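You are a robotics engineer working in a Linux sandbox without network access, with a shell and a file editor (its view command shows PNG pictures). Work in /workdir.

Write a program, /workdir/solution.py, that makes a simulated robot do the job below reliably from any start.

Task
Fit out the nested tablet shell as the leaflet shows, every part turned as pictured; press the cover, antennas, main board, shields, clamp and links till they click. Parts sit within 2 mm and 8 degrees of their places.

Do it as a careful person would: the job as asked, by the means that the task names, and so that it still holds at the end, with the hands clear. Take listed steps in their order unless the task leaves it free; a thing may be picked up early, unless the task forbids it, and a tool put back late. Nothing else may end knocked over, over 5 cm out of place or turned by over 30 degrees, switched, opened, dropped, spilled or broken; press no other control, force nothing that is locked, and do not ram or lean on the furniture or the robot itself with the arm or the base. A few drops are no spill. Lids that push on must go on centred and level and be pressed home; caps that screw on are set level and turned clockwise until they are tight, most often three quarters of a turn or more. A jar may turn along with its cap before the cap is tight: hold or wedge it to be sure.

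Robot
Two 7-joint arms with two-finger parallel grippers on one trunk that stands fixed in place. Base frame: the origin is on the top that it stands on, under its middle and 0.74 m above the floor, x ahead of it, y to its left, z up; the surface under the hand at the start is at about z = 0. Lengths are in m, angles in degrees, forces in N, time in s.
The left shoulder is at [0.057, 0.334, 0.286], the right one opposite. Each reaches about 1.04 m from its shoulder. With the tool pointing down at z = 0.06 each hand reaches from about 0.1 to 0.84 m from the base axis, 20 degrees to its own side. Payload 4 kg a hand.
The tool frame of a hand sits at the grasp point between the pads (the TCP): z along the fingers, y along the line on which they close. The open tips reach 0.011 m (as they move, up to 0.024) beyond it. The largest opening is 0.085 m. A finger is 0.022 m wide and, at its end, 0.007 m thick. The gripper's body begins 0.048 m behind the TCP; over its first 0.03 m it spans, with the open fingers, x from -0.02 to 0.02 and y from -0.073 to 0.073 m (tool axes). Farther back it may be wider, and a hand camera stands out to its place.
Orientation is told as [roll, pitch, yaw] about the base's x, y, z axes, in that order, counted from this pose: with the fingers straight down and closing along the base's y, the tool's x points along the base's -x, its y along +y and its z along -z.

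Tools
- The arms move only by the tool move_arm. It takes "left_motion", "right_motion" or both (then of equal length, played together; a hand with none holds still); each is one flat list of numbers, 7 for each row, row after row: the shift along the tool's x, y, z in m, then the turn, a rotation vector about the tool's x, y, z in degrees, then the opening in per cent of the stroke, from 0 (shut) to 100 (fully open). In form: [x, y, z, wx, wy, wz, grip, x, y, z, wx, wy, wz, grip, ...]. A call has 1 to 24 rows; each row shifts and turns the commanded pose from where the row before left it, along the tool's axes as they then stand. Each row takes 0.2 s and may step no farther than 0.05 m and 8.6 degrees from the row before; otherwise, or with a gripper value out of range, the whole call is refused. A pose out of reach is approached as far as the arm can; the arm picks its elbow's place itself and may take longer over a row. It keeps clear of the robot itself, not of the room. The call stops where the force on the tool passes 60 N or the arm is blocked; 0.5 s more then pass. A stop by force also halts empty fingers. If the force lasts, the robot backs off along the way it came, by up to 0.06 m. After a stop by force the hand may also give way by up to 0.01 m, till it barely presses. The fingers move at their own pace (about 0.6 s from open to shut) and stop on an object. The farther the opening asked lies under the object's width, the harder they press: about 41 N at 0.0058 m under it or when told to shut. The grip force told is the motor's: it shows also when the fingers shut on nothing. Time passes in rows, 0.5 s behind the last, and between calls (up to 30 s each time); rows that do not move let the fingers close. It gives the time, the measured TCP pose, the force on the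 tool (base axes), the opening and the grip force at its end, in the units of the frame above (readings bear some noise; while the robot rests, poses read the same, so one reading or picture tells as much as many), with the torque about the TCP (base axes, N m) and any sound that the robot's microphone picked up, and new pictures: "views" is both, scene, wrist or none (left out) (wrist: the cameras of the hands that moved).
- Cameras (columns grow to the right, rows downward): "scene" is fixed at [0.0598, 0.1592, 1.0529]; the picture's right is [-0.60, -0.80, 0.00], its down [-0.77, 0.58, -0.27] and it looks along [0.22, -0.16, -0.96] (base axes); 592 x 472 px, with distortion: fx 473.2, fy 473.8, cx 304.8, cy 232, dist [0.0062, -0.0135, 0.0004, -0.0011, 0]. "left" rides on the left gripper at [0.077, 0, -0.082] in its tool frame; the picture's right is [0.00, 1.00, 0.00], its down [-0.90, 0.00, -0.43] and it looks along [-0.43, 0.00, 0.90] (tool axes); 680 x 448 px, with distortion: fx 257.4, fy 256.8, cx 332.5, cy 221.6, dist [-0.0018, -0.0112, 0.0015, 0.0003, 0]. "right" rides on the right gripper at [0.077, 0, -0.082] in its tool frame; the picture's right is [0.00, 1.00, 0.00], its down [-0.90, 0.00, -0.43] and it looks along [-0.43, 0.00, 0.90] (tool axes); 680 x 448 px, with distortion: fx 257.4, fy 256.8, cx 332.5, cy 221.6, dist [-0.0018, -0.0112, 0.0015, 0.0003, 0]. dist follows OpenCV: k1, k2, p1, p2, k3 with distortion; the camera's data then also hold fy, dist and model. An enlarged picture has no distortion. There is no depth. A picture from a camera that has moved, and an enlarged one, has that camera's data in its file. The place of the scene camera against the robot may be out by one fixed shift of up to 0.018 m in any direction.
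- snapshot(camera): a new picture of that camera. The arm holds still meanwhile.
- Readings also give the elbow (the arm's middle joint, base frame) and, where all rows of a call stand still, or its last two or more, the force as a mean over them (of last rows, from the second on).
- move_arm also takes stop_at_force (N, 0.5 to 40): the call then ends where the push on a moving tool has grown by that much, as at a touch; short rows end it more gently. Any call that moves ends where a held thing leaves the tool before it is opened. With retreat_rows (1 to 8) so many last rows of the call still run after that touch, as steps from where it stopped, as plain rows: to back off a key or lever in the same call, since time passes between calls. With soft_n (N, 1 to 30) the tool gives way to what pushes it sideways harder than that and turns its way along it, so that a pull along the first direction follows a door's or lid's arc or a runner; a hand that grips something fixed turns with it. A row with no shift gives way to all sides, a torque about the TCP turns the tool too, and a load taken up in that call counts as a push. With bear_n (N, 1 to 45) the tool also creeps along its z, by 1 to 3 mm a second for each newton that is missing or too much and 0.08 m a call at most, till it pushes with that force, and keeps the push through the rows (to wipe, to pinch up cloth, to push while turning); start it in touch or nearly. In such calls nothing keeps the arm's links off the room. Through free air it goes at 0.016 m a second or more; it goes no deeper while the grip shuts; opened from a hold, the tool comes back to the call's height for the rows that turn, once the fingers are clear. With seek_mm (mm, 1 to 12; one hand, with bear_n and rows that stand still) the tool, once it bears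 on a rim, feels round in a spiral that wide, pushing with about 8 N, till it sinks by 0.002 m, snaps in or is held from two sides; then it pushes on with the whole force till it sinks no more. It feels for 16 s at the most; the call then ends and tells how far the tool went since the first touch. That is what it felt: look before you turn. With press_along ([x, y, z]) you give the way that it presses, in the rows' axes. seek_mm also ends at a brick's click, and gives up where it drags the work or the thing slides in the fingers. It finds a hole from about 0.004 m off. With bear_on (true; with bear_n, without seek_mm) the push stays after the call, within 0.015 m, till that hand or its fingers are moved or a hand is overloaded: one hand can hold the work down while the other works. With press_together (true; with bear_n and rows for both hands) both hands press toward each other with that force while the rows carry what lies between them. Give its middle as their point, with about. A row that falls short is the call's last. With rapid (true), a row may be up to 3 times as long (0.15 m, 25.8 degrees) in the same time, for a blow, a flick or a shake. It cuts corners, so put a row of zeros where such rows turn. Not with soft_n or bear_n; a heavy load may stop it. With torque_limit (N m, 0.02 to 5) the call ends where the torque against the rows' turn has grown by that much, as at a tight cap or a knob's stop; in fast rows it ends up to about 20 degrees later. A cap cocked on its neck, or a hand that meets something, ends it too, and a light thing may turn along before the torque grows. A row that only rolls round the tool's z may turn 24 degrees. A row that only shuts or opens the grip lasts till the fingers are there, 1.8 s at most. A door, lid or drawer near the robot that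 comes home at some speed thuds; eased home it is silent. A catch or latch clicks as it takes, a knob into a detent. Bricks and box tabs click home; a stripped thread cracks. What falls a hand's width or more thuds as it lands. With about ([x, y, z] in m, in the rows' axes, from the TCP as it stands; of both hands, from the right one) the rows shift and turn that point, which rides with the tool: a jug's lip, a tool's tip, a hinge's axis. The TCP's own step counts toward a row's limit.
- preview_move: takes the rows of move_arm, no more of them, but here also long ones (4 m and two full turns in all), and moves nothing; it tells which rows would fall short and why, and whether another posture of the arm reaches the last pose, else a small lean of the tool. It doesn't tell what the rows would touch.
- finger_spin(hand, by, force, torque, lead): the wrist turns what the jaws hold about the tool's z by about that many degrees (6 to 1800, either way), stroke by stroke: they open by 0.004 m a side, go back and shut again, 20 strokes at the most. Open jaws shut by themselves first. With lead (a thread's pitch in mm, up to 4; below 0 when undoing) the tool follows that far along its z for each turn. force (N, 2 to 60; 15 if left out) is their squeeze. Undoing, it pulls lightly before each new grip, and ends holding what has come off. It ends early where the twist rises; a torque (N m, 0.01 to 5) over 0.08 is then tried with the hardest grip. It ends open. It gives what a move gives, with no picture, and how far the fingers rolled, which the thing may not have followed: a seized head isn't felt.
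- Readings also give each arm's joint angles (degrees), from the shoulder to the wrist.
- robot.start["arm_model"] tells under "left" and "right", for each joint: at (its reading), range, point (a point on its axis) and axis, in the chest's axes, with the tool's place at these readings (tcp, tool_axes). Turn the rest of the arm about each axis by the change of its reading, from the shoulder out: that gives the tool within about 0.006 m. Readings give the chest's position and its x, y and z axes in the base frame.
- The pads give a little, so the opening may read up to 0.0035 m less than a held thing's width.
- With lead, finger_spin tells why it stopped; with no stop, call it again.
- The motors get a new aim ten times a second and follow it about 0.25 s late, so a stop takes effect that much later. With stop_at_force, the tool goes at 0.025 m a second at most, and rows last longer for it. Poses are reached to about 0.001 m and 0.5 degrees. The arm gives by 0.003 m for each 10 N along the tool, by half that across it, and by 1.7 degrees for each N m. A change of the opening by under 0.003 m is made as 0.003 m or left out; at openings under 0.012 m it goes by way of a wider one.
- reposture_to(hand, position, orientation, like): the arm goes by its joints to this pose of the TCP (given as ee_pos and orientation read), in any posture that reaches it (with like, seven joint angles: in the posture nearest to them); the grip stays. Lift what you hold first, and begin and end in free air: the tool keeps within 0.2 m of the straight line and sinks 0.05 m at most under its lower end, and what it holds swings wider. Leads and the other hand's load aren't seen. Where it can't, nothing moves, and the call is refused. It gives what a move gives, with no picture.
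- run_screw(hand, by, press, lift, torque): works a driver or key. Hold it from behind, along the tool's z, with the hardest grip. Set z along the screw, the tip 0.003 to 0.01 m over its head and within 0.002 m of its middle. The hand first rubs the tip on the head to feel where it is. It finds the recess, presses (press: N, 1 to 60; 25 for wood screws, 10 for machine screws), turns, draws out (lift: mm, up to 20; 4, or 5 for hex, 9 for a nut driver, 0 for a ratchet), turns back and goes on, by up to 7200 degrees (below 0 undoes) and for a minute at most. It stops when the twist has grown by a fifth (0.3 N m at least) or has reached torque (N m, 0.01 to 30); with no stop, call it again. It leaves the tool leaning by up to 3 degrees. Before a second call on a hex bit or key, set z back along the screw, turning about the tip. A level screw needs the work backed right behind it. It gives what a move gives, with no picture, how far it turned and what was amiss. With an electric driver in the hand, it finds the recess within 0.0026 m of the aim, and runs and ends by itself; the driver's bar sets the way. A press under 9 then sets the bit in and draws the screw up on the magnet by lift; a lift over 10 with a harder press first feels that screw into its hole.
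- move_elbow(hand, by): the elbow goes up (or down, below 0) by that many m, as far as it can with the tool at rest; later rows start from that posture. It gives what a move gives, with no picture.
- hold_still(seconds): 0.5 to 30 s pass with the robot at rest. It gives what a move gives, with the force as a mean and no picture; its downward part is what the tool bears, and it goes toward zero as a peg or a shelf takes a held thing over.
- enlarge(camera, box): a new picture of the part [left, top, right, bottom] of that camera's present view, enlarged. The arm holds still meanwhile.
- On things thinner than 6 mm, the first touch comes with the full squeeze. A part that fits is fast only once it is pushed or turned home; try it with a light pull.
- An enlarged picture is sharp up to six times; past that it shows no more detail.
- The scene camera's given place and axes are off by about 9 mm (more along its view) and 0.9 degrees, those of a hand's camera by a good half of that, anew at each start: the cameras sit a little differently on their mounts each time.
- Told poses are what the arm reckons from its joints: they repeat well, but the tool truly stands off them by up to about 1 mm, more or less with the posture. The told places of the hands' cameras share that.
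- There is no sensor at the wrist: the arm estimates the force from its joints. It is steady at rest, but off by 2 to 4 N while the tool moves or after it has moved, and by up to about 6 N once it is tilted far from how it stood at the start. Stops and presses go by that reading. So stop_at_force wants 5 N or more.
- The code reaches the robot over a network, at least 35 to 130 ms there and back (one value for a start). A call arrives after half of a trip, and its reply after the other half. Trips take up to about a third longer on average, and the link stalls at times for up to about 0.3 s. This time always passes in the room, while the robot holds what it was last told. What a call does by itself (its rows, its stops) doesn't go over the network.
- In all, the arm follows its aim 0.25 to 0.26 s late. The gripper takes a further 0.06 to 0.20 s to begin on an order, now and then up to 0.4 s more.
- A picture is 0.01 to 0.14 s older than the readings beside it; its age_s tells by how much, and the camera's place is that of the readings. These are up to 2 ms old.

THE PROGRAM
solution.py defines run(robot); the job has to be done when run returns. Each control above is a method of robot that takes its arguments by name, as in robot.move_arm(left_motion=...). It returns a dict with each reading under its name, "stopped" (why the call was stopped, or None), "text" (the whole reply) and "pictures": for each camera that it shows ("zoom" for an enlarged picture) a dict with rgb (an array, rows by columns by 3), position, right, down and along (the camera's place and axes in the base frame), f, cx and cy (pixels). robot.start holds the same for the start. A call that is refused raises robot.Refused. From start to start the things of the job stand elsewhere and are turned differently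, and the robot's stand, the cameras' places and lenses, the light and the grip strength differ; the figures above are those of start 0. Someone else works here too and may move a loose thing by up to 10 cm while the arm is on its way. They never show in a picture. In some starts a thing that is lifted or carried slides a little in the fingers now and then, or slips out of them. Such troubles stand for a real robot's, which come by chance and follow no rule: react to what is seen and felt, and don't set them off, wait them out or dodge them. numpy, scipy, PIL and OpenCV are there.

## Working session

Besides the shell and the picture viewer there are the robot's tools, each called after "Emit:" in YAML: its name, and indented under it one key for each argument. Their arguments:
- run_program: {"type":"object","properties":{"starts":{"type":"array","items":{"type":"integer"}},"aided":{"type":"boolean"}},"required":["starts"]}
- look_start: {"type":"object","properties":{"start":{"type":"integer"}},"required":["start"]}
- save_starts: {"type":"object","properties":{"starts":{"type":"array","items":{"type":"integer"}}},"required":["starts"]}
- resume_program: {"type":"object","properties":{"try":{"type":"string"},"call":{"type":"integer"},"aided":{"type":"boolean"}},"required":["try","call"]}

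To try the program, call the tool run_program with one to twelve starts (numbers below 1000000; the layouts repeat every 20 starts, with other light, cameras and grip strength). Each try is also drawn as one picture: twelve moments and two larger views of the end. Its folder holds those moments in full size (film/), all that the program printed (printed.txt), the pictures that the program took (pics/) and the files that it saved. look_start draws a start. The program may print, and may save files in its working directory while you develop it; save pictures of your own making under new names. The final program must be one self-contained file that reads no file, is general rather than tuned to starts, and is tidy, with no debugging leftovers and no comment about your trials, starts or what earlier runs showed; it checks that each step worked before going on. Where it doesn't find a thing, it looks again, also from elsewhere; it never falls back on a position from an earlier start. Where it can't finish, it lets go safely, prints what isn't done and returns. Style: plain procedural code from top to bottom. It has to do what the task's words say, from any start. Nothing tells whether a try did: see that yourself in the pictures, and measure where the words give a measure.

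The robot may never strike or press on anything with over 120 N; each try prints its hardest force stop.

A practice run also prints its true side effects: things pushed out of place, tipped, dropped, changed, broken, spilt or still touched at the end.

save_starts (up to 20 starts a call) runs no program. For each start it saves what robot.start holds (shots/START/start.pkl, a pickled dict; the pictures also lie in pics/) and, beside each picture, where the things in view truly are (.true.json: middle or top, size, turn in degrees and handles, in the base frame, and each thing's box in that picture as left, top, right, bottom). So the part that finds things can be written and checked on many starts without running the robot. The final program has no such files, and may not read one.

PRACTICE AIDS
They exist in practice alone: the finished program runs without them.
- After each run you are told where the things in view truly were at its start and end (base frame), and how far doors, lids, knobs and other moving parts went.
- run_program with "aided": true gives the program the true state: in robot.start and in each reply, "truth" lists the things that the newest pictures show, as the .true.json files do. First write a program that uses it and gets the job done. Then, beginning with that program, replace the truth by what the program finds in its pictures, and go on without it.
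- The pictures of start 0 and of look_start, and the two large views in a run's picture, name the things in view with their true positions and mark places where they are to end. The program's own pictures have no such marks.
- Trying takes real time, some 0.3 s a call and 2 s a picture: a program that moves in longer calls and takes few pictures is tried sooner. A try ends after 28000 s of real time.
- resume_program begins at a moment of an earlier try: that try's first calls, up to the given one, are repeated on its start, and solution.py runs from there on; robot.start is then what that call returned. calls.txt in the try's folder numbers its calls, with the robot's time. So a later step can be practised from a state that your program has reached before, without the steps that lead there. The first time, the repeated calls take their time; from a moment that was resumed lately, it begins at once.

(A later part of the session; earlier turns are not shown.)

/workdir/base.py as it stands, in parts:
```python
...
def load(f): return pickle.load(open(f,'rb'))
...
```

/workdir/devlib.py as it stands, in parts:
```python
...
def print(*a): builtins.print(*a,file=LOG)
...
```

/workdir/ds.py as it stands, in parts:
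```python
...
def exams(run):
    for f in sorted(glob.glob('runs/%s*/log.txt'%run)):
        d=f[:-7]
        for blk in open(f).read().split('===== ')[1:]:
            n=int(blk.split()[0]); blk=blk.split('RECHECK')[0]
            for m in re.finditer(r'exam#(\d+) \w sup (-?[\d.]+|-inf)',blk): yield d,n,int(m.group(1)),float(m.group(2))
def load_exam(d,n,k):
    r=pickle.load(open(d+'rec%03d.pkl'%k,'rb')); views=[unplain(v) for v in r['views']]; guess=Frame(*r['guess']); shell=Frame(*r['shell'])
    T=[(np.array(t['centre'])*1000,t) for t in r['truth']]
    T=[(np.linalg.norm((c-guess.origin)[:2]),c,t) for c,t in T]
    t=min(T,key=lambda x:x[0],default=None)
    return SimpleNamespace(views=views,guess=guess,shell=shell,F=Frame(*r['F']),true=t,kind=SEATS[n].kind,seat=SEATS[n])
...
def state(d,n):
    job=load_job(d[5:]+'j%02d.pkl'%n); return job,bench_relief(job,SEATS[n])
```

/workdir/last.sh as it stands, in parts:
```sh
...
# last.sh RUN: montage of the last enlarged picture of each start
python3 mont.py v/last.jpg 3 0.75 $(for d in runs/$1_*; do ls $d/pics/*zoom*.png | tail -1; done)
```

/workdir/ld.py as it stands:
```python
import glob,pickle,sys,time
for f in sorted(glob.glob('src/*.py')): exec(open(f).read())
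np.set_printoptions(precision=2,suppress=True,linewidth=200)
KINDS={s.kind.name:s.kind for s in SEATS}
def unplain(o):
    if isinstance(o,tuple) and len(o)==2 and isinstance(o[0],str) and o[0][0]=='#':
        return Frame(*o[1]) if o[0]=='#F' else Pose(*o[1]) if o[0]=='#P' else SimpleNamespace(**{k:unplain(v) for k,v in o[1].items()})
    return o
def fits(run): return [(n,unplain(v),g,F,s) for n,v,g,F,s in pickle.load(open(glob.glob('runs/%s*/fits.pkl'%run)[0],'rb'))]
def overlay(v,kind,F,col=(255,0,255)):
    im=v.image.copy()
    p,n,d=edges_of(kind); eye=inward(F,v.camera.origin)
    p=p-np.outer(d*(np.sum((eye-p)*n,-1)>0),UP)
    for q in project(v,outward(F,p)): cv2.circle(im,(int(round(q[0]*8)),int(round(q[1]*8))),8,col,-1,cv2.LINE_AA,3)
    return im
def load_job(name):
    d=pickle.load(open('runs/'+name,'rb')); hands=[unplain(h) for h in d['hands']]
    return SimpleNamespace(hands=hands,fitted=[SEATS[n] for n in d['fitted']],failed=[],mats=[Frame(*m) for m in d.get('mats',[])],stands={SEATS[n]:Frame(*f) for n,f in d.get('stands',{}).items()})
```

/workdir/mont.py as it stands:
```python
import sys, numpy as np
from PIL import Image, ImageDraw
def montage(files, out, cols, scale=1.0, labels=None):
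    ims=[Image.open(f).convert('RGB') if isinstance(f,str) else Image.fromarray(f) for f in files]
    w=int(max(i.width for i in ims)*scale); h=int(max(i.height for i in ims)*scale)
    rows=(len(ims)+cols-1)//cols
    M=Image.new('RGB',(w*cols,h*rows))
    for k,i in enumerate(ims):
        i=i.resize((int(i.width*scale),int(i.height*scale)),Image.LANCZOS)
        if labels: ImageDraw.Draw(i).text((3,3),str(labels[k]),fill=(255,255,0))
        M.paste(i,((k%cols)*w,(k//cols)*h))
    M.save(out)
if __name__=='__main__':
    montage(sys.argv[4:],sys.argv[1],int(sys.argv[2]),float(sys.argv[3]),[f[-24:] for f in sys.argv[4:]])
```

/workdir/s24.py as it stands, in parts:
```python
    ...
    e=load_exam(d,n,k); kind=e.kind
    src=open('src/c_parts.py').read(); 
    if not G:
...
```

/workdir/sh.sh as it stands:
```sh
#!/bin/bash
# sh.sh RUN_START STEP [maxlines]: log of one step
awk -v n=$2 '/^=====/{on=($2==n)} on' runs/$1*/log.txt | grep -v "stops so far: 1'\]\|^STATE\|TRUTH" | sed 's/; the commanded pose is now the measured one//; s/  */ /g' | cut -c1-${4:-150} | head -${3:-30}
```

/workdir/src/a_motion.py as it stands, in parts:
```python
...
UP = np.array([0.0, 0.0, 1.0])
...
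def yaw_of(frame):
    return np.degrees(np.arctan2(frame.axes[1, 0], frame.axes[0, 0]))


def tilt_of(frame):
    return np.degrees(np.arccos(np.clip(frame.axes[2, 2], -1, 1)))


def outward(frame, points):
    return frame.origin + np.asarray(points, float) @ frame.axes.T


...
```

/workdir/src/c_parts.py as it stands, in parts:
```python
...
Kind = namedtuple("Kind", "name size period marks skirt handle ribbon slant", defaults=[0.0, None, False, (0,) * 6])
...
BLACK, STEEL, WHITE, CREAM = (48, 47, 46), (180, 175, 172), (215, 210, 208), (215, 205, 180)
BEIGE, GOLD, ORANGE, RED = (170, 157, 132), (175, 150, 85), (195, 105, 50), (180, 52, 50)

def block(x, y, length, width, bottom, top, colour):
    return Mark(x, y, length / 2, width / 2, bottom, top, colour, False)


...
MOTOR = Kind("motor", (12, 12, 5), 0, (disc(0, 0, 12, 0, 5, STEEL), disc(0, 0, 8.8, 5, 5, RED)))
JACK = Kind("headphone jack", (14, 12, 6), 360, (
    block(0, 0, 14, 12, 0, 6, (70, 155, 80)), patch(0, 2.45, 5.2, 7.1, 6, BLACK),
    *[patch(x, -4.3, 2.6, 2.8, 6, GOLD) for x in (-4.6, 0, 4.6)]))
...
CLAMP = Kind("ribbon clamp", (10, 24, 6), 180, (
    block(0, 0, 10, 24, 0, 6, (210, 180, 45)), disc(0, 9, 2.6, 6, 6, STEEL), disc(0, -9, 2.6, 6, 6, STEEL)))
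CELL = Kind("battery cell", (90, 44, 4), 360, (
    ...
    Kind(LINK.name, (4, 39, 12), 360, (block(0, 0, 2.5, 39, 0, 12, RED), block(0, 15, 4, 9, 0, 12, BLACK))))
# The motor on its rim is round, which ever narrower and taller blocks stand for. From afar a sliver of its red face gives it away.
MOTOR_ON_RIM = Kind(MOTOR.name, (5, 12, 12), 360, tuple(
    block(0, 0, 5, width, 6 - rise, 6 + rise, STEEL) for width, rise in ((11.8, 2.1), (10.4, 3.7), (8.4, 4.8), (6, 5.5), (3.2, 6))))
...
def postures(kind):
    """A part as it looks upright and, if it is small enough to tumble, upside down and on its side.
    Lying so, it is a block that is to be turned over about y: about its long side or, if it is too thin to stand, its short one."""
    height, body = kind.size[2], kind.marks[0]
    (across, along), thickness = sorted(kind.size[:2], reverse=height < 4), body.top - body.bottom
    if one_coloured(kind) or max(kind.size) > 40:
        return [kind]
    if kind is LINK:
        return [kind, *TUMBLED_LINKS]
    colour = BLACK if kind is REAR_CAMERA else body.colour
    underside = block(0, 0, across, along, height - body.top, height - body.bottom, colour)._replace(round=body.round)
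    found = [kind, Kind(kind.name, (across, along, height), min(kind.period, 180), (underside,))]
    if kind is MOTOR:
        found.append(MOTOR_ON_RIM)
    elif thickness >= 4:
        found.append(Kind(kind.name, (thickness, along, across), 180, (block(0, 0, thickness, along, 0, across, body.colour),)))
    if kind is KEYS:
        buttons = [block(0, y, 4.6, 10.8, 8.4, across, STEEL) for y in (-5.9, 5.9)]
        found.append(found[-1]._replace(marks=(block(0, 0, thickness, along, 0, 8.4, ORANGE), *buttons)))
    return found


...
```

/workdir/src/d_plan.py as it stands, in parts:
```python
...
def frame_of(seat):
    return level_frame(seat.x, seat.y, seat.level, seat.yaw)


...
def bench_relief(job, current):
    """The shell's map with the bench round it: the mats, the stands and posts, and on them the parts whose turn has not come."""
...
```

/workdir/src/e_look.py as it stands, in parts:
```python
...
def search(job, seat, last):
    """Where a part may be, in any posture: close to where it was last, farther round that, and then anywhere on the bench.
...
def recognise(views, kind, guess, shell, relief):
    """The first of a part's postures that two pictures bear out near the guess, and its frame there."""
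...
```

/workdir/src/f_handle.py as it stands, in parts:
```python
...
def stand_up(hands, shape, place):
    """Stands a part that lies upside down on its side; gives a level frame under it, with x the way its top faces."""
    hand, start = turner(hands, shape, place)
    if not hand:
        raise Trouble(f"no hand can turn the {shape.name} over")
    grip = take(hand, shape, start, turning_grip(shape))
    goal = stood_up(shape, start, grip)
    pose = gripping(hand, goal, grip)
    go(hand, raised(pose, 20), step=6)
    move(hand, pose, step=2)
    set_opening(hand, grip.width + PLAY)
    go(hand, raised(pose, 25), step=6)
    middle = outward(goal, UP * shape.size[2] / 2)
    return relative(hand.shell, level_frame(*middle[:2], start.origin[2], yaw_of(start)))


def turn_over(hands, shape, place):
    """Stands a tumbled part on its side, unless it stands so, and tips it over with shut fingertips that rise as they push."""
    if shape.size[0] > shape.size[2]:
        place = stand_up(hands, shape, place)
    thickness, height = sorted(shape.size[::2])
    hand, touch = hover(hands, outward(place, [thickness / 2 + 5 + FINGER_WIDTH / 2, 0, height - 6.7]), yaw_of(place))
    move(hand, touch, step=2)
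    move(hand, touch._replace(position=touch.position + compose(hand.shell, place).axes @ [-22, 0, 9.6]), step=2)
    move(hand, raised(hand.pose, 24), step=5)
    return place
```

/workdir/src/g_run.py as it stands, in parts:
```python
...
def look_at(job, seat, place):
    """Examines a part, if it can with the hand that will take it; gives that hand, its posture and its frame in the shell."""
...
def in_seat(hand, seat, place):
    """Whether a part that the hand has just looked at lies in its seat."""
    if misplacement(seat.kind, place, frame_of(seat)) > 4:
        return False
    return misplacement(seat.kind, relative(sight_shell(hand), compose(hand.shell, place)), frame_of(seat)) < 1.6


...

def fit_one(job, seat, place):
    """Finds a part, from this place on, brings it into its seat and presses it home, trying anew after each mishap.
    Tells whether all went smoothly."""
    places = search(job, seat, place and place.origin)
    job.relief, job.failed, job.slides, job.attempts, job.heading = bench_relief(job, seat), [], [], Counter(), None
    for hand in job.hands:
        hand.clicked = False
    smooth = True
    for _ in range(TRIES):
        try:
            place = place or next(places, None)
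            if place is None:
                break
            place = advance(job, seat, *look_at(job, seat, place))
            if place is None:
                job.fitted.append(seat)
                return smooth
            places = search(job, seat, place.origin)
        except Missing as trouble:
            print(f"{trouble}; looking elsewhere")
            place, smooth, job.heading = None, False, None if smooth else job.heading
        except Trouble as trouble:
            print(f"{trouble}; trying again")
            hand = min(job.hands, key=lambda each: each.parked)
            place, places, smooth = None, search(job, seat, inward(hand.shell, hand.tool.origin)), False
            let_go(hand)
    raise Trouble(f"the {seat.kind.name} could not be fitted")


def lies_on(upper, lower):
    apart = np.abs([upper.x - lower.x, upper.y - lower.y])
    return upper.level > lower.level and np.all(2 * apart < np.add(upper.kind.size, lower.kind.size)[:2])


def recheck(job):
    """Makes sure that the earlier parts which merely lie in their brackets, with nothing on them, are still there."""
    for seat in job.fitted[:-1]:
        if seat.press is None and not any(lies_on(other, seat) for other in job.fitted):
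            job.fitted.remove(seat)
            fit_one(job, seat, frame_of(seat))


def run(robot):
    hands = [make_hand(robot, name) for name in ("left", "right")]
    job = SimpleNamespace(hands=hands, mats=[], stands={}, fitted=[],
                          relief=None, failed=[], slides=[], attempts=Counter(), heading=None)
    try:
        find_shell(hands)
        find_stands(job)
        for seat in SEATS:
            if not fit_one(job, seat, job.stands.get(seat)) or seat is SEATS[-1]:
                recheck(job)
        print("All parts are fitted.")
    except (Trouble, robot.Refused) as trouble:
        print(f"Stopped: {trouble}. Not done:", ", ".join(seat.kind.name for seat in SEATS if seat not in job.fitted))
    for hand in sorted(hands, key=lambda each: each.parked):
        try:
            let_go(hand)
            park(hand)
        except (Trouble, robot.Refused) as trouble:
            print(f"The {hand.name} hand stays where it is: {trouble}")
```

View /workdir/v/a.jpg

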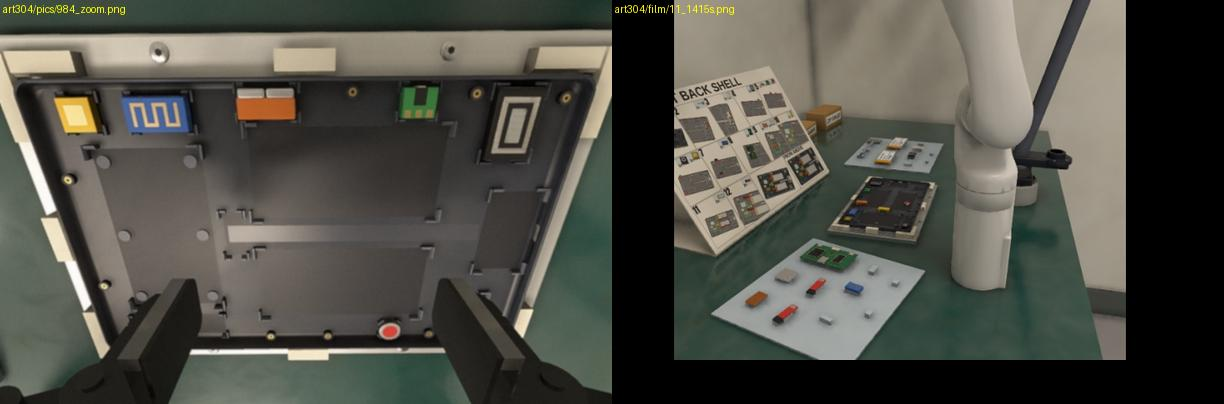

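```bash
cd /workdir && sed -i 's/ls \$d\/pics\/\*zoom\*.png | tail -1/ls -v $d\/pics\/*zoom*.png | tail -1/' last.sh; cat last.sh; python3 - <<'E'
from ld import *
for k in range(65,71):
    r=pickle.load(open('runs/064_start304/rec%03d.pkl'%k,'rb'))
for f in sorted(glob.glob('runs/064_start304/over*.pkl'))[-1:]:
    r=pickle.load(open(f,'rb')); print(f,[(t['name'],t['centre'],t['yaw'],t['tilt']) for t in r['truth'] if 'motor' in t['name'] or 'key' in t['name']])
E
ls -v runs/064_start304/pics/*zoom.png | tail -12; tail -75 runs/064_start304/calls.txt | cut -c1-150; python3 mont.py v/a.jpg 3 0.7 $(ls -v runs/064_start304/pics/*zoom.png | tail -9)
```

```text
#!/bin/bash
# last.sh RUN: montage of the last enlarged picture of each start
python3 mont.py v/last.jpg 3 0.75 $(for d in runs/$1_*; do ls -v $d/pics/*zoom*.png | tail -1; done)
runs/064_start304/over37.pkl [('vibration motor', [0.208, 0.082, 0.016], -105.0, 0), ('volume key block', [0.332, 0.147, 0.016], -90.0, 0)]
runs/064_start304/pics/1143_zoom.png
runs/064_start304/pics/1147_zoom.png
runs/064_start304/pics/1149_zoom.png
runs/064_start304/pics/1160_zoom.png
runs/064_start304/pics/1164_zoom.png
runs/064_start304/pics/1166_zoom.png
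runs/064_start304/pics/1177_zoom.png
runs/064_start304/pics/1181_zoom.png
runs/064_start304/pics/1183_zoom.png
runs/064_start304/pics/1195_zoom.png
runs/064_start304/pics/1200_zoom.png
runs/064_start304/pics/1202_zoom.png
1082 1351.0 s move_arm
1083 1352.0 s hold_still
1084 1352.0 s enlarge
1085 1352.1 s preview_move
1086 1353.3 s move_arm
1087 1354.3 s hold_still
1088 1354.4 s enlarge
1089 1355.5 s hold_still
1090 1355.6 s enlarge
1091 1355.7 s preview_move
1092 1357.3 s move_arm
1093 1358.0 s move_arm
1094 1359.3 s move_arm
1095 1360.9 s move_arm
1096 1361.7 s move_arm
1097 1363.2 s move_arm
1098 1363.7 s preview_move
1099 1364.9 s move_arm
1100 1366.0 s hold_still
1101 1366.0 s enlarge
1102 1366.1 s preview_move
1103 1367.1 s move_arm
1104 1368.1 s hold_still
1105 1368.2 s enlarge
1106 1369.3 s hold_still
1107 1369.4 s enlarge
1108 1369.5 s preview_move
1109 1371.1 s move_arm
1110 1371.9 s move_arm
1111 1373.0 s move_arm
1112 1374.6 s move_arm
1113 1375.3 s move_arm
1114 1376.9 s move_arm
1115 1377.3 s preview_move
1116 1378.7 s move_arm
1117 1379.7 s hold_still
1118 1379.8 s enlarge
1119 1379.9 s preview_move
1120 1380.8 s move_arm
1121 1381.8 s hold_still
1122 1381.9 s enlarge
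1123 1383.0 s hold_still
1124 1383.1 s enlarge
1125 1383.2 s preview_move
1126 1384.8 s move_arm
1127 1385.5 s move_arm
1128 1386.7 s move_arm
1129 1387.5 s move_arm
1130 1389.0 s move_arm
1131 1389.8 s move_arm
1132 1391.3 s move_arm
1133 1391.8 s preview_move
1134 1393.2 s move_arm
1135 1394.2 s hold_still
1136 1394.2 s enlarge
1137 1394.3 s preview_move
1138 1395.6 s move_arm
1139 1396.7 s hold_still
1140 1396.7 s enlarge
1141 1397.9 s hold_still
1142 1397.9 s enlarge
1143 1398.0 s preview_move
1144 1399.3 s move_arm
1145 1400.0 s move_arm
1146 1401.2 s move_arm
1147 1401.9 s move_arm
1148 1403.5 s move_arm
1149 1404.2 s move_arm
1150 1405.8 s move_arm
1151 1406.5 s move_arm
1152 1407.5 s move_arm
1153 1412.6 s move_arm
1154 1413.3 s move_arm
1155 1414.1 s move_arm
1156 1414.8 s move_arm
```

View /workdir/v/a.jpg

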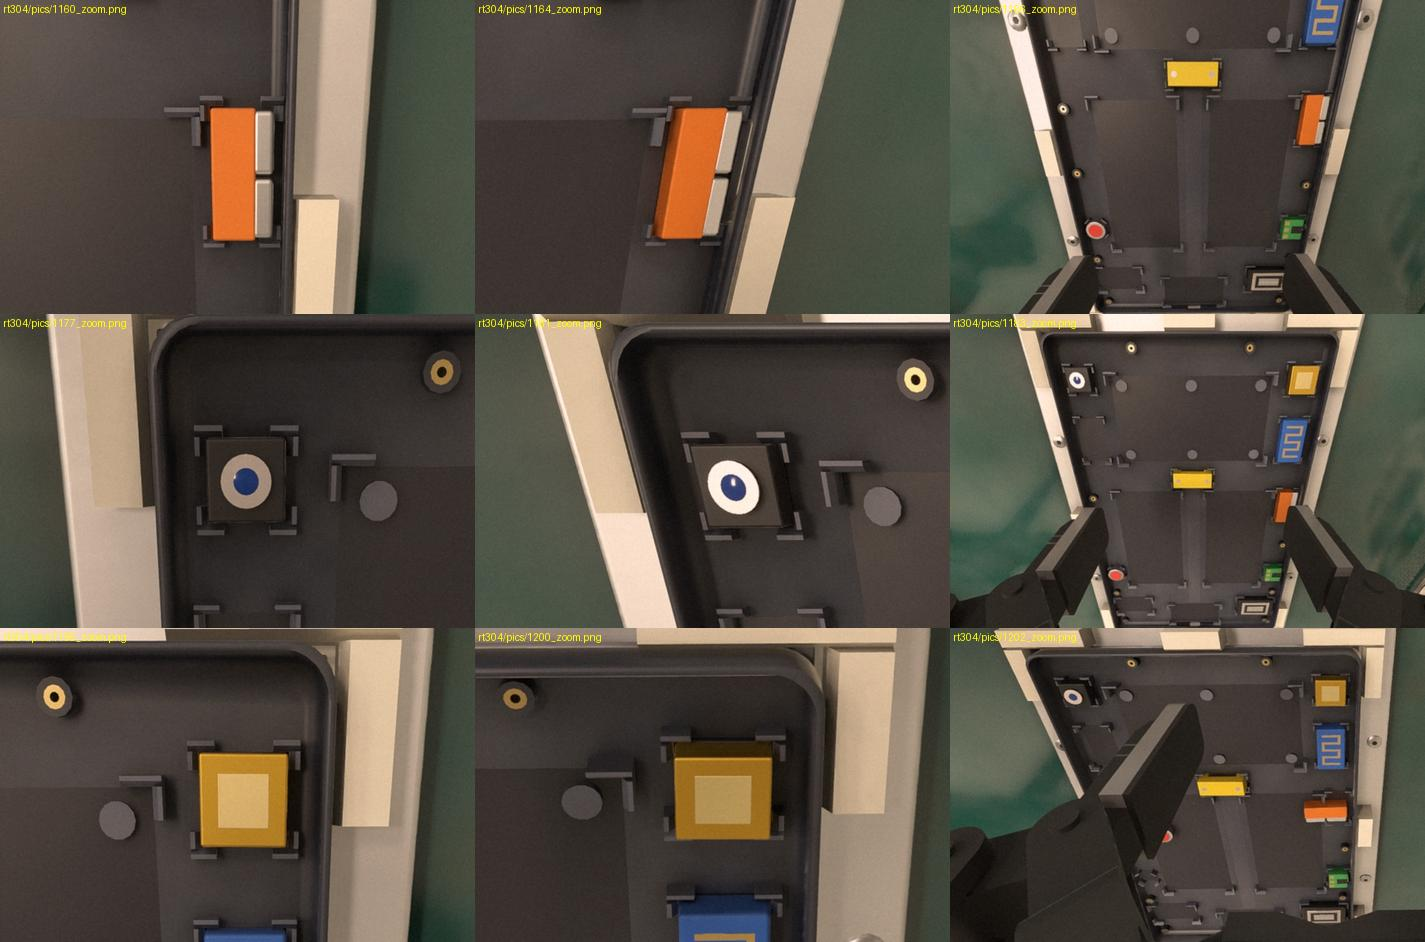

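```bash
cd /workdir && awk '$1>=1120 && $1<=1140' runs/064_start304/joints.txt | cut -c1-110; grep -h "force stops\|force on the tool" runs/06[34]*/log.txt runs/04[5-9]*/log.txt runs/050*/log.txt 2>/dev/null | cut -c1-160 | head; echo; grep -h "INSEAT" runs/064*/log.txt runs/045*/log.txt | python3 -c "
import sys,re,numpy as np
A=np.array([[float(x) for x in re.findall(r'-?\d+\.?\d*(?:e[-+]\d+)?',l)] for l in sys.stdin]); print(len(A)); print(np.percentile(np.abs(A),[50,90,99,100],axis=0).round(2))"
python3 - <<'E'
import glob,re,numpy as np
A=[]
for f in glob.glob('/workdir/runs/0[4-6]*/log.txt'):
    for b in open(f).read().split('RECHECK ')[1:]:
        n=int(b.split()[0]); b=b.split('=====')[0]; m=re.search(r'INSEAT(.*)',b)
        if m: A.append([n]+[float(x) for x in re.findall(r'-?\d+\.?\d*(?:e[-+]\d+)?',m.group(1))]+['NOT HOME' in b])
A=np.array(A); print(len(A),A[:,-1].sum())
for n in np.unique(A[:,0]): print(n,(A[:,0]==n).sum(),np.percentile(np.abs(A[A[:,0]==n,1:]),[90,100],axis=0).round(2).ravel())
E
```

```text
1120 right 0.273 0.166 0.0711 -0.3 0.1 -89.8 60.2 46.0 -10.9 84.3 9.8 50.6 16.2 0.2151 -0.071 0.5789
1126 right 0.2104 0.2257 0.0645 0.1 0.0 -89.6 69.4 50.4 -10.2 75.8 9.7 54.6 8.8 0.1791 -0.0289 0.5549
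1127 right 0.2109 0.2254 0.0555 0.1 0.0 -89.6 69.4 51.1 -10.1 76.3 9.9 53.5 8.7 0.18 -0.0258 0.551
1128 right 0.2097 0.2253 0.0467 0.1 0.0 -89.6 69.6 51.8 -10.0 76.6 10.0 52.5 8.5 0.1801 -0.0229 0.5469
1129 right 0.2097 0.2254 0.0472 0.1 0.0 -89.6 69.6 51.7 -10.0 76.6 10.0 52.5 8.5 0.1801 -0.0229 0.5469
1130 right 0.2108 0.2273 0.0432 0.1 0.1 -89.6 69.6 52.2 -9.9 76.4 10.1 52.1 8.5 0.1809 -0.021 0.544
1131 right 0.211 0.2256 0.0437 0.1 -0.1 -89.6 69.5 52.1 -10.0 76.5 10.1 52.3 8.6 0.1809 -0.0209 0.545
1132 right 0.2105 0.2263 0.0657 0.1 0.0 -89.6 69.4 50.3 -10.3 75.7 9.8 54.8 8.7 0.1789 -0.03 0.5559
1134 right 0.3283 0.1671 0.0724 -0.5 0.0 -89.7 55.0 48.8 -11.7 77.9 10.3 54.6 21.5 0.2459 -0.075 0.5639
1138 right 0.3285 0.241 0.0713 0.2 -0.1 -89.8 60.2 56.8 -10.9 59.9 10.4 64.1 19.4 0.2401 -0.0281 0.5169
   ## 219 move_arm t=323 ["stopped in row 6 (right hand): the force on the tool changed by as much as was asked; the commanded pose now lies on the row's line, 
   ## 1239 move_arm t=2051 ["stopped in row 2 (right hand): the force on the tool changed by as much as was asked; the commanded pose now lies on the row's line
   ## 1755 move_arm t=2860 ["stopped in row 3 (right hand): the force on the tool changed by as much as was asked; the commanded pose now lies on the row's line
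   ## 1530 move_arm t=1806 ['stopped in row 5 (right hand): the force on the tool passed its limit at 60 N (the readings are from after the stop); the commanded
   ## 1077 move_arm t=1255 ["stopped in row 8 (right hand): the force on the tool changed by as much as was asked; the commanded pose now lies on the row's line
   ## 1695 move_arm t=1802 ["stopped in row 3 (right hand): the force on the tool changed by as much as was asked; the commanded pose now lies on the row's line
   ## 1950 move_arm t=2891 ["stopped in row 3 (right hand): the force on the tool changed by as much as was asked; the commanded pose now lies on the row's line
   ## 2056 move_arm t=2996 ["stopped in row 3 (right hand): the force on the tool changed by as much as was asked; the commanded pose now lies on the row's line
   ## 2109 move_arm t=3050 ["stopped in row 2 (right hand): the force on the tool changed by as much as was asked; the commanded pose now lies on the row's line
   ## 2143 move_arm t=3083 ["stopped in row 3 (right hand): the force on the tool changed by as much as was asked; the commanded pose now lies on the row's line

453
[[2.000e-01 1.800e-01 5.000e-01 1.000e-01 1.000e-01]
 [4.100e-01 3.900e-01 1.670e+00 5.000e-01 1.000e-01]
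 [7.800e-01 5.500e-01 2.300e+00 1.550e+00 2.000e-01]
 [1.340e+00 9.800e-01 2.490e+00 1.799e+02 9.600e+00]]
236 2.0
2.0 38 [0.39 0.32 0.71 0.4  0.1  0.   0.52 0.51 0.85 0.7  0.2  1.  ]
3.0 26 [0.36 0.47 0.76 0.3  0.1  0.   0.5  0.71 0.85 1.1  0.2  0.  ]
4.0 35 [ 0.37  0.46  0.64  0.1   0.16  0.    0.51  0.98  0.85 90.    0.2   1.  ]
5.0 36 [0.36 0.41 0.7  1.05 0.1  0.   0.66 0.75 4.16 2.5  0.2  0.  ]
6.0 31 [0.4  0.48 0.69 0.7  0.1  0.   0.61 0.55 5.9  1.1  0.1  0.  ]
7.0 35 [0.46 0.34 0.69 0.6  0.1  0.   0.62 0.6  0.83 1.8  0.2  0.  ]
8.0 34 [0.37 0.37 0.66 0.67 0.1  0.   0.43 0.47 0.74 1.   3.1  0.  ]
15.0 1 [0.44 0.06 0.53 0.   0.   0.   0.44 0.06 0.53 0.   0.   0.  ]
```

```bash
cd /workdir && for c in "306 5" "301 6" "308 14" "300 14"; do set -- $c; echo "#### $c"; ./sh.sh 064_start$1 $2 400 170 | grep "exam\|TURN\|DROP\|over#.*z 114" | head -12; done
```

```text
#### 306 5
 exam#23 r sup 0.80/156 [ 404.7 -122.8] z 13.0 yaw -61 tilt 0.0 moved 3.5 | true [-0. 0.2 0. ] tilt 0 yaw -152.0
 exam#24 l sup 0.97/1 [ 405.6 -119.2] z 13.0 yaw -62 tilt 0.0 moved 3.7 | true [-0.2 0.5 0. ] tilt 0 yaw -152.0
DEV DROP at 0.84; trying again
 over#17 left at 33 28 z 114
 exam#26 l sup 0.79/256 SIDE [74.8 9.7] z 13.5 yaw 174 tilt 0.0 moved 1.9 | true [0.3 0.4 0.5] tilt 90 yaw 174.0
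 exam#27 r sup 0.85/67 NONE [75.4 8.8] z 11.6 yaw 173 tilt 4.2 moved 1.1 | true [0.5 0. 2.4] tilt 90 yaw 174.0
 exam#28 r sup 0.90/275 SIDE [74.8 9.1] z 13.5 yaw 174 tilt 0.0 moved 1.7 | true [ 0.5 -0.3 0.5] tilt 90 yaw 174.0
 exam#29 l sup 0.96/10 [74.8 9.7] z 13.5 yaw 174 tilt 0.0 moved 0.6 | true [0.3 0.4 0.5] tilt 90 yaw 174.0
 TURN
 exam#32 l sup 0.80/243 NONE [ 11.8 -24.4] z 12.0 yaw 134 tilt 8.7 moved 9.8 | true [ 0.9 -0.4 5. ] tilt 90 yaw 135.0
 over#32 left at 19 -31 z 114
 exam#33 l sup 0.76/235 SIDE [ 12.8 -23.3] z 13.5 yaw 135 tilt 0.0 moved 0.2 | true [0.1 0.2 0.5] tilt 90 yaw 135.0
#### 301 6
 exam#30 l sup 0.96/1 [372. -43.7] z 13.0 yaw 68 tilt 0.0 moved 0.4 | true [ 0.3 -0.1 0. ] tilt 0 yaw -22.0
DEV DROP at 0.43; trying again
 over#19 left at 171 9 z 114
 exam#32 l sup 0.86/351 NONE [218.5 87.4] z 3.8 yaw 163 tilt 13.2 moved 3.9 | true [-93.5 -0.5 4.3] tilt 90 yaw -85.0
 exam#33 l sup 0.86/347 NONE [210.7 69.1] z 15.3 yaw 164 tilt 23.8 moved 2.7 | true [-74.9 -6.4 -7. ] tilt 90 yaw -85.0
 exam#34 l sup 0.69/215 NONE [331.1 30.1] z 10.2 yaw -110 tilt 4.0 moved 3.3 | true [-36.2 113. -2.2] tilt 90 yaw -85.0
 exam#35 r sup 0.93/373 NONE [334.7 49.2] z 11.6 yaw 159 tilt 14.3 moved 3.2 | true [-54.8 117.5 -3.5] tilt 90 yaw -85.0
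 exam#36 r sup 0.80/298 NONE [213.4 67.5] z 11.5 yaw -106 tilt 16.2 moved 2.3 | true [-73.3 -3.7 -3.4] tilt 90 yaw -85.0
 exam#37 r sup 0.83/178 NONE [331.2 31.1] z 12.6 yaw -110 tilt 9.3 moved 0.6 | true [-36.7 113.7 -4.6] tilt 90 yaw -85.0
 exam#38 l sup 0.96/282 NONE [-389.8 -45.8] z 6.3 yaw -173 tilt 17.2 moved 3.1 | true [ 40. -608.7 1.9] tilt 90 yaw -85.0
 exam#39 l sup 0.73/269 NONE [338. 48.8] z 13.9 yaw -111 tilt 14.7 moved 1.5 | true [-54.4 119.9 -5.8] tilt 90 yaw -85.0
 exam#40 l sup 0.85/331 NONE [216.7 86.7] z 4.5 yaw -105 tilt 32.0 moved 1.9 | true [-92.6 -0. 4. ] tilt 90 yaw -85.0
#### 308 14
 exam#84 l sup 0.89/1 [-334.9 -77.4] z 13.0 yaw -170 tilt 0.0 moved 0.3 | true [0.5 0.3 0. ] tilt 0 yaw -79.0
DEV DROP at 0.21; trying again
 over#53 left at -235 -52 z 114
 exam#86 l sup 0.86/160 NONE [-288.7 -55.5] z -0.1 yaw -172 tilt 28.1 moved 2.0 | true [-0.2 1.6 7.5] tilt 90 yaw 115.0
 exam#87 l sup 0.82/140 NONE [-289.2 -51.3] z 5.8 yaw -171 tilt 37.0 moved 6.0 | true [-4. 1.3 1.8] tilt 90 yaw 115.0
 exam#88 r sup 0.80/129 NONE [358.9 -40.3] z 9.3 yaw -152 tilt 9.7 moved 3.1 | true [-17.6 649.1 -2.3] tilt 90 yaw 115.0
 exam#89 r sup 0.81/153 NONE [-289.4 -51.6] z 3.3 yaw -171 tilt 49.6 moved 6.6 | true [-4.2 1.1 4.8] tilt 90 yaw 115.0
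 exam#90 r sup 0.81/183 NONE [359.9 -40. ] z -21.0 yaw -152 tilt 39.0 moved 3.0 | true [-17.3 648.3 28.7] tilt 90 yaw 115.0
 exam#91 r sup 0.76/164 NONE [-289.9 -58.5] z 4.5 yaw -169 tilt 0.3 moved 6.8 | true [0.5 0.2 2.5] tilt 90 yaw 115.0
 exam#92 r sup 0.91/178 NONE [361.1 -40.6] z 11.3 yaw -151 tilt 14.7 moved 17.4 | true [-17.3 650.4 -4.2] tilt 90 yaw 115.0
 exam#93 r sup 0.98/1 [90.3 52.6] z 13.5 yaw 0 tilt 0.0 moved 0.5 | true [ 0.2 0.2 -0.5] tilt 0 yaw 90.0
 exam#94 r sup 0.85/4 [ 48.3 -61.5] z 13.5 yaw 90 tilt 0.0 moved 0.5 | true [0.3 0.3 0. ] tilt 0 yaw 11.0
#### 300 14
 exam#57 l sup 0.87/1 [-365.9 -61.1] z 13.0 yaw -159 tilt 0.0 moved 0.4 | true [0.2 0. 0. ] tilt 0 yaw -69.0
DEV DROP at 0.73; trying again
 over#45 left at -88 -10 z 114
 exam#59 l sup 1.00/1 [-163.3 -22.5] z 0.0 yaw 162 tilt 0.0 moved 0.4 | true [ 0. -0.4 0. ] tilt 0 yaw -108.0
DEV DROP at 0.22; trying again
 over#46 left at -94 -13 z 114
 exam#61 l sup 0.89/31 DOWN [-161.7 -29.9] z 0.0 yaw -99 tilt 0.0 moved 0.4 | true [ 0.4 0.2 -0. ] tilt 180 yaw 171.0
 exam#62 r sup 0.91/85 NONE [-161.5 -32.3] z 0.4 yaw -99 tilt 18.7 moved 2.4 | true [-0.7 -0.2 -0.3] tilt 180 yaw 171.0
 exam#63 l sup 0.89/31 DOWN [-161.7 -29.8] z 0.0 yaw -98 tilt 0.0 moved 2.5 | true [0.3 0.2 0. ] tilt 180 yaw 171.0
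 TURN
 exam#68 l sup 0.83/161 SIDE [ 17.2 -28.4] z 13.5 yaw 135 tilt 0.0 moved 10.7 | true [0.5 0.1 0.5] tilt 90 yaw -126.0
 TURN
```

```bash
cd /workdir && ./sh.sh 064_start306 5 400 170 | grep -A30 "exam#33" | grep -v "nudged\|elbow"; ./sh.sh 064_start300 14 400 170 | grep -A80 "exam#68" | grep "exam" | head -6; python3 - <<'E'
from ld import *
h,v,m,hf=pickle.load(open('runs/064_start301/over19.pkl','rb'))['pics'][0]; cv2.imwrite('v/b1.png',unplain(v).image[...,::-1])
E
python3 mont.py v/a.jpg 2 0.62 runs/064_start306/rec0{27,32}.jpg runs/064_start308/rec0{86,91}.jpg runs/064_start300/rec0{62,69}.jpg v/b1.png runs/064_start306/rec034.jpg
```

```text
 exam#33 l sup 0.76/235 SIDE [ 12.8 -23.3] z 13.5 yaw 135 tilt 0.0 moved 0.2 | true [0.1 0.2 0.5] tilt 90 yaw 135.0
 exam#34 r sup 0.91/58 NONE [ 13.3 -23.9] z 11.7 yaw -45 tilt 3.5 moved 0.7 | true [0.6 0. 2.3] tilt 90 yaw 135.0
the headphone jack is not there; looking elsewhere
 over#33 right at -51 -101 z 133
 over#34 right at 89 -101 z 133
 over#35 right at 89 39 z 133
 over#36 right at -51 39 z 133
 exam#35 r sup 0.88/251 NONE [ 12.3 -23.2] z 12.5 yaw 135 tilt 3.8 moved 0.7 | true [ 0.2 -0.5 4.5] tilt 90 yaw 135.0
the headphone jack is not there; looking elsewhere
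 over#37 right at -400 -110 z 230
 over#38 left at -400 80 z 190
 over#39 right at -200 -110 z 190
 over#40 right at -200 80 z 190
 over#41 right at 0 -110 z 190
 over#42 right at 0 80 z 190
 over#43 left at 200 -110 z 190
 over#44 left at 200 80 z 190
 over#45 left at 400 -110 z 190
 over#46 right at 400 80 z 190
 over#47 right at -340 -170 z 190
 over#48 right at -340 20 z 190
 over#49 right at -140 -170 z 190
 over#50 right at -140 20 z 190
 over#51 right at 60 -170 z 190
 over#52 right at 60 20 z 190
 over#53 left at 260 -170 z 190
 over#54 left at 260 20 z 190
 over#55 left at 460 -170 z 230
 exam#68 l sup 0.83/161 SIDE [ 17.2 -28.4] z 13.5 yaw 135 tilt 0.0 moved 10.7 | true [0.5 0.1 0.5] tilt 90 yaw -126.0
 exam#69 r sup 0.88/175 NONE [ 4.1 -13.6] z 19.1 yaw 145 tilt 47.6 moved 19.8 | true [-3.6 -2.2 -2.2] tilt 90 yaw -127.0
 exam#70 r sup 0.89/160 SIDE [ 7.6 -19.1] z 13.5 yaw 134 tilt 0.0 moved 0.6 | true [0.1 0. 0.5] tilt 90 yaw -127.0
 exam#71 l sup 0.79/57 NONE [ 7.5 -19. ] z 13.7 yaw -45 tilt 1.5 moved 0.1 | true [0.2 0.5 0.3] tilt 90 yaw -127.0
 exam#72 l sup 0.80/155 NONE [ 8.4 -18.8] z 13.9 yaw 134 tilt 7.3 moved 1.8 | true [0.1 0.9 2.1] tilt 90 yaw -127.0
 exam#73 r sup 0.92/165 SIDE [ 7.4 -19. ] z 13.5 yaw 134 tilt 0.0 moved 0.8 | true [ 0. -0.2 0.5] tilt 90 yaw -127.0
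```

View /workdir/v/a.jpg

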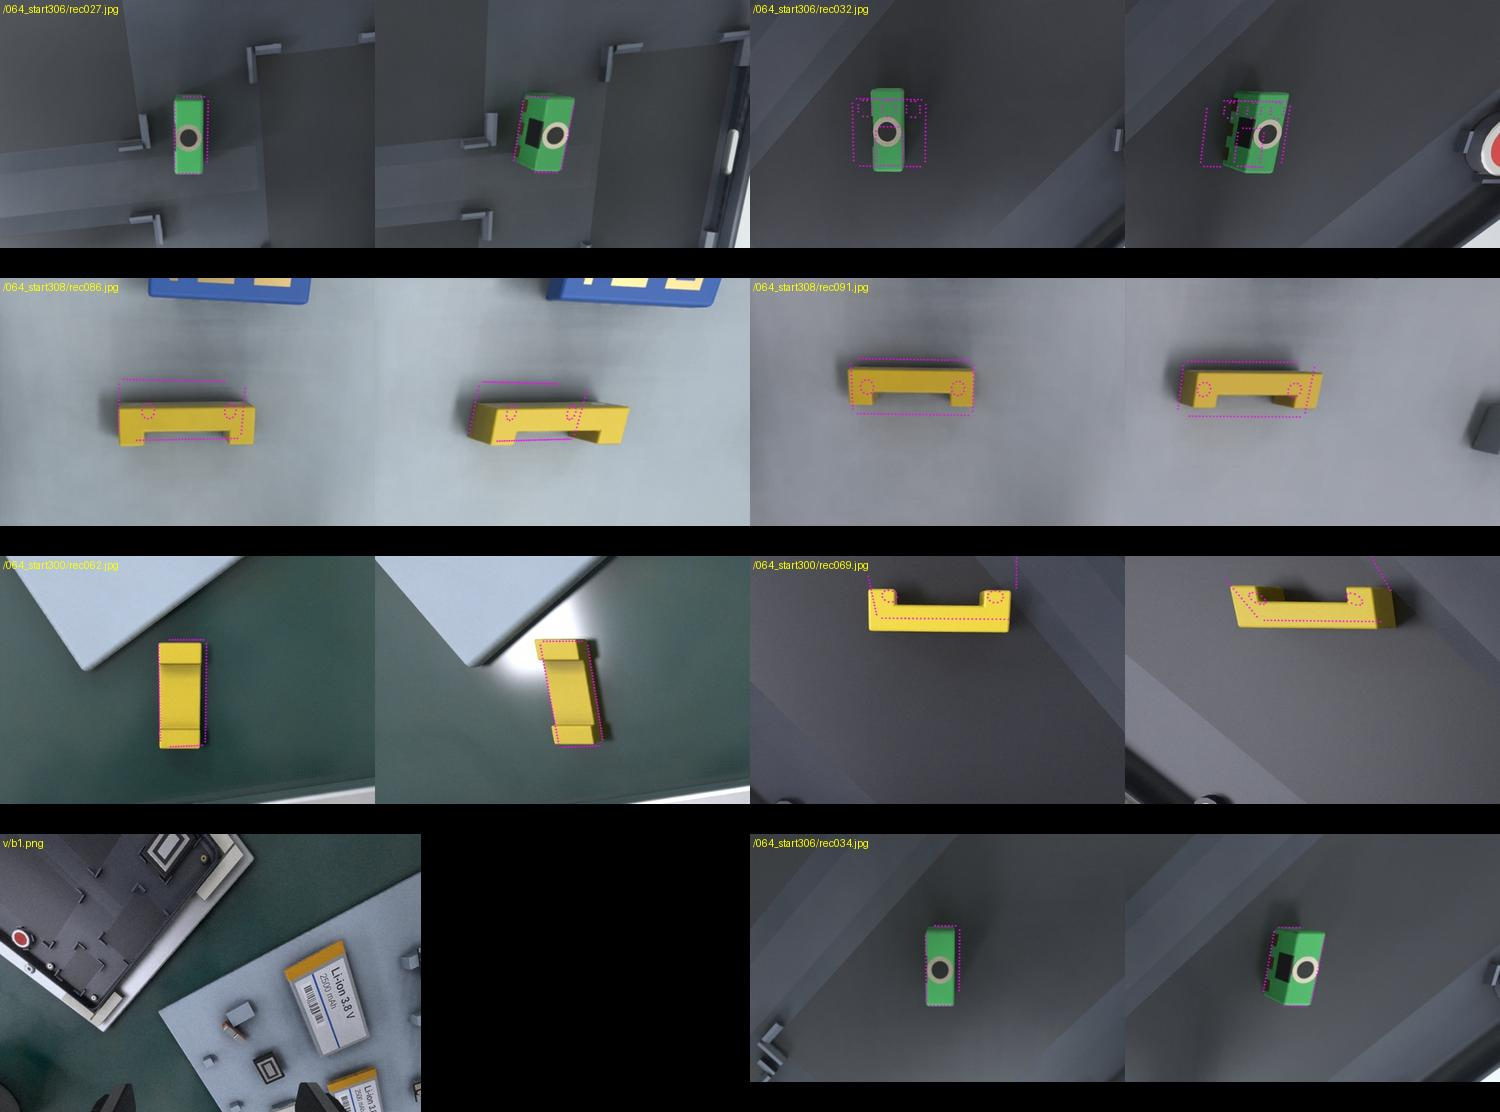

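```bash
cd /workdir && cp -r src a_bak_src_064 && python3 - <<'E'
def sub(f,a,b):
    s=open(f).read(); assert s.count(a)==1,(f,a,s.count(a)); open(f,'w').write(s.replace(a,b))
sub('src/c_parts.py','''# The motor on its rim is round''','''CLAMP_ON_SIDE = Kind(CLAMP.name, (6, 24, 10), 360, (
    block(1.1, 0, 3.8, 24, 0, 10, YELLOW), *[block(0, y, 6, 4.5, 0, 10, YELLOW) for y in (-9.75, 9.75)]))
# The motor on its rim is round''')
sub('src/c_parts.py','BEIGE, GOLD, ORANGE, RED = (170, 157, 132), (175, 150, 85), (195, 105, 50), (180, 52, 50)','BEIGE, GOLD, YELLOW, ORANGE, RED = (170, 157, 132), (175, 150, 85), (210, 180, 45), (195, 105, 50), (180, 52, 50)')
sub('src/c_parts.py','block(0, 0, 10, 24, 0, 6, (210, 180, 45))','block(0, 0, 10, 24, 0, 6, YELLOW)')
sub('src/c_parts.py','''height < 4), body.top - body.bottom
''','''height < 4), 5.0 if kind is JACK else body.top - body.bottom
''')
sub('src/c_parts.py','''    if kind is MOTOR:
        found.append(MOTOR_ON_RIM)
''','''    if kind in (MOTOR, CLAMP):
        found.append(MOTOR_ON_RIM if kind is MOTOR else CLAMP_ON_SIDE)
''')
sub('src/f_handle.py','''    """Stands a part that lies upside down on its side; gives a level frame under it, with x the way its top faces."""
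''','''    """Swings a part over by a quarter turn; gives a level frame under it, with x the way that its underside faces now."""
''')
sub('src/f_handle.py','''    """Stands a tumbled part on its side, unless it stands so, and tips it over with shut fingertips that rise as they push."""
''','''    """Stands a tumbled part on its side, unless it stands so, and tips it over with shut fingertips that rise as they push.
    The clamp is too stocky to tip, so it is swung each quarter of the way."""
    if shape.name == CLAMP.name:
        return stand_up(hands, shape, place)
''')
s=open('src/g_run.py').read()
a=s.index('def recheck'); b=s.index('def run(robot)')
s=s[:a]+'''def still_seated(job, seat):
    """Whether a look, without a touch, shows a part lying level in its seat."""
    begin(job, seat)
    try:
        hand, shape, place = look_at(job, seat, frame_of(seat))
    except Trouble:
        return False
    return shape is seat.kind and in_seat(hand, seat, place) and tilt_of(place) < 4 and place.origin[2] < seat.level + 1.8


def recheck(job):
    """Looks at the parts that merely lie in their brackets, with nothing on them, and puts back those that have left them.
    Any touch may jolt the others, so it ends only after a round without one."""
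    loose = [seat for seat in job.fitted if seat.press is None and not any(lies_on(other, seat) for other in job.fitted)]
    for _ in range(4):
        touched = False
        for seat in loose:
            job.fitted.remove(seat)
            if still_seated(job, seat):
                job.fitted.append(seat)
            else:
                touched = True
                fit_one(job, seat, frame_of(seat))
        if not touched:
            break


'''+s[b:]
open('src/g_run.py','w').write(s)
sub('src/g_run.py','''def fit_one(job, seat, place):''','''def begin(job, seat):
    """Maps the bench for work on one part, and forgets what was tried with the one before."""
    job.relief, job.failed, job.slides, job.attempts, job.heading = bench_relief(job, seat), [], [], Counter(), None
    for hand in job.hands:
        hand.clicked = False


def fit_one(job, seat, place):''')
sub('src/g_run.py','''    places = search(job, seat, place and place.origin)
    job.relief, job.failed, job.slides, job.attempts, job.heading = bench_relief(job, seat), [], [], Counter(), None
    for hand in job.hands:
        hand.clicked = False
    smooth = True
''','''    begin(job, seat)
    places, smooth = search(job, seat, place and place.origin), True
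''')
E
cat > s68.py <<'E'
from ds import *
cv2.setNumThreads(1)
part=int(sys.argv[1])
for i,(d,n,k,s) in enumerate([e for e in exams('064') if e[1] in (5,14)]):
    if i%2!=part: continue
    e=load_exam(d,n,k)
    if not e.true or e.true[0]>16 or e.true[2]['tilt']<60: continue
    if '301' in d and k>75: continue
    job,relief=state(d,n)
    try:
        shape,F=recognise(e.views,e.kind,e.guess,e.shell,relief); print(d[-4:],k,e.kind.name,e.true[2]['tilt'],e.true[2]['yaw'],shape.size,outward(F,UP*shape.size[2]/2)-e.true[1],'%.0f %.0f'%(yaw_of(F),tilt_of(F)))
    except Missing: print(d[-4:],k,e.kind.name,e.true[2]['tilt'],'none')
E
(python3 s68.py 0 > v/o0.txt 2>&1 &  python3 s68.py 1 > v/o1.txt 2>&1; wait); sort v/o0.txt v/o1.txt
```

```text
300/ 61 ribbon clamp 180 171.0 (10, 24, 6) [-0.42 -0.17  0.  ] 172 0
300/ 62 ribbon clamp 180 none
300/ 63 ribbon clamp 180 171.0 (10, 24, 6) [-0.29 -0.17  0.  ] 172 0
300/ 68 ribbon clamp 90 -126.0 (6, 24, 10) [-0.43 -0.04 -0.5 ] -135 0
300/ 69 ribbon clamp 90 -127.0 (6, 24, 10) [ 0.22 -0.05 -0.5 ] -136 0
300/ 70 ribbon clamp 90 -127.0 (6, 24, 10) [ 0.05  0.07 -0.5 ] -136 0
300/ 71 ribbon clamp 90 -127.0 (6, 24, 10) [-0.08 -0.39 -0.5 ] -135 0
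300/ 72 ribbon clamp 90 -127.0 (6, 24, 10) [-0.24 -0.11 -0.5 ] -136 0
300/ 73 ribbon clamp 90 -127.0 (6, 24, 10) [ 0.1   0.24 -0.5 ] -136 0
300/ 76 ribbon clamp 90 -136.0 (6, 24, 10) [ 1.01  0.74 -0.5 ] -136 0
300/ 77 ribbon clamp 90 -136.0 (6, 24, 10) [ 0.81  0.8  -0.5 ] -137 0
300/ 78 ribbon clamp 90 -136.0 (6, 24, 10) [ 0.55  0.27 -0.5 ] -136 0
300/ 79 ribbon clamp 90 -136.0 (6, 24, 10) [ 0.28  0.39 -0.5 ] -136 0
300/ 80 ribbon clamp 90 -136.0 (6, 24, 10) [ 0.91  0.64 -0.5 ] -137 0
300/ 83 ribbon clamp 90 -127.0 (6, 24, 10) [ 0.97  0.37 -0.5 ] -136 0
300/ 84 ribbon clamp 90 -127.0 (6, 24, 10) [ 0.65  0.05 -0.5 ] -135 0
300/ 85 ribbon clamp 90 -127.0 (6, 24, 10) [ 0.22  0.2  -0.5 ] -136 0
300/ 86 ribbon clamp 90 -127.0 (6, 24, 10) [ 0.12  0.39 -0.5 ] -136 0
300/ 87 ribbon clamp 90 -127.0 (6, 24, 10) [ 0.94  0.61 -0.5 ] -136 0
301/ 20 headphone jack 180 -157.0 (12, 14, 6) [-0.18  0.36  0.  ] 113 0
301/ 21 headphone jack 180 -157.0 (12, 14, 6) [-0.24  0.07  0.  ] -67 0
301/ 67 ribbon clamp 180 -179.0 (10, 24, 6) [0.11 0.26 0.  ] 1 0
301/ 69 ribbon clamp 180 173.0 (10, 24, 6) [ 0.37  0.57 -0.5 ] 172 0
301/ 74 ribbon clamp 90 -129.0 (6, 24, 10) [ 0.38  0.52 -0.5 ] -135 0
301/ 75 ribbon clamp 90 -135.0 (6, 24, 10) [-0.18  0.38 -0.5 ] -135 0
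306/ 26 headphone jack 90 174.0 (5.0, 14, 12) [-0.33 -0.64 -0.5 ] 83 0
306/ 27 headphone jack 90 174.0 (5.0, 14, 12) [ 0.02  0.47 -0.5 ] -98 0
306/ 28 headphone jack 90 174.0 (5.0, 14, 12) [-0.78  0.03 -0.5 ] 84 0
306/ 29 headphone jack 90 174.0 (5.0, 14, 12) [-0.34 -0.64 -0.5 ] -96 0
306/ 32 headphone jack 90 135.0 (5.0, 14, 12) [ 0.04 -0.29 -0.62] 45 1
306/ 33 headphone jack 90 135.0 (5.0, 14, 12) [-0.13 -0.38 -0.5 ] 45 0
306/ 34 headphone jack 90 135.0 (5.0, 14, 12) [-0.23  0.16 -0.5 ] -135 0
306/ 35 headphone jack 90 135.0 (5.0, 14, 12) [-1.02  0.06 -0.5 ] 45 0
307/ 33 headphone jack 180 113.0 (12, 14, 6) [0.17 0.35 0.  ] 23 0
307/ 36 headphone jack 180 135.0 (12, 14, 6) [ 0.19 -0.24  0.5 ] 45 0
308/ 86 ribbon clamp 90 115.0 (6, 24, 10) [-0.3  -0.27  0.  ] -78 0
308/ 87 ribbon clamp 90 115.0 (6, 24, 10) [-0.31 -0.3   0.  ] -78 0
308/ 89 ribbon clamp 90 115.0 (6, 24, 10) [-0.56 -0.54  0.  ] -79 0
308/ 91 ribbon clamp 90 115.0 (6, 24, 10) [-0.47 -0.26  0.  ] -79 0
309/ 23 headphone jack 180 93.0 (12, 14, 6) [ 0.77 -0.53  0.  ] 3 0
```

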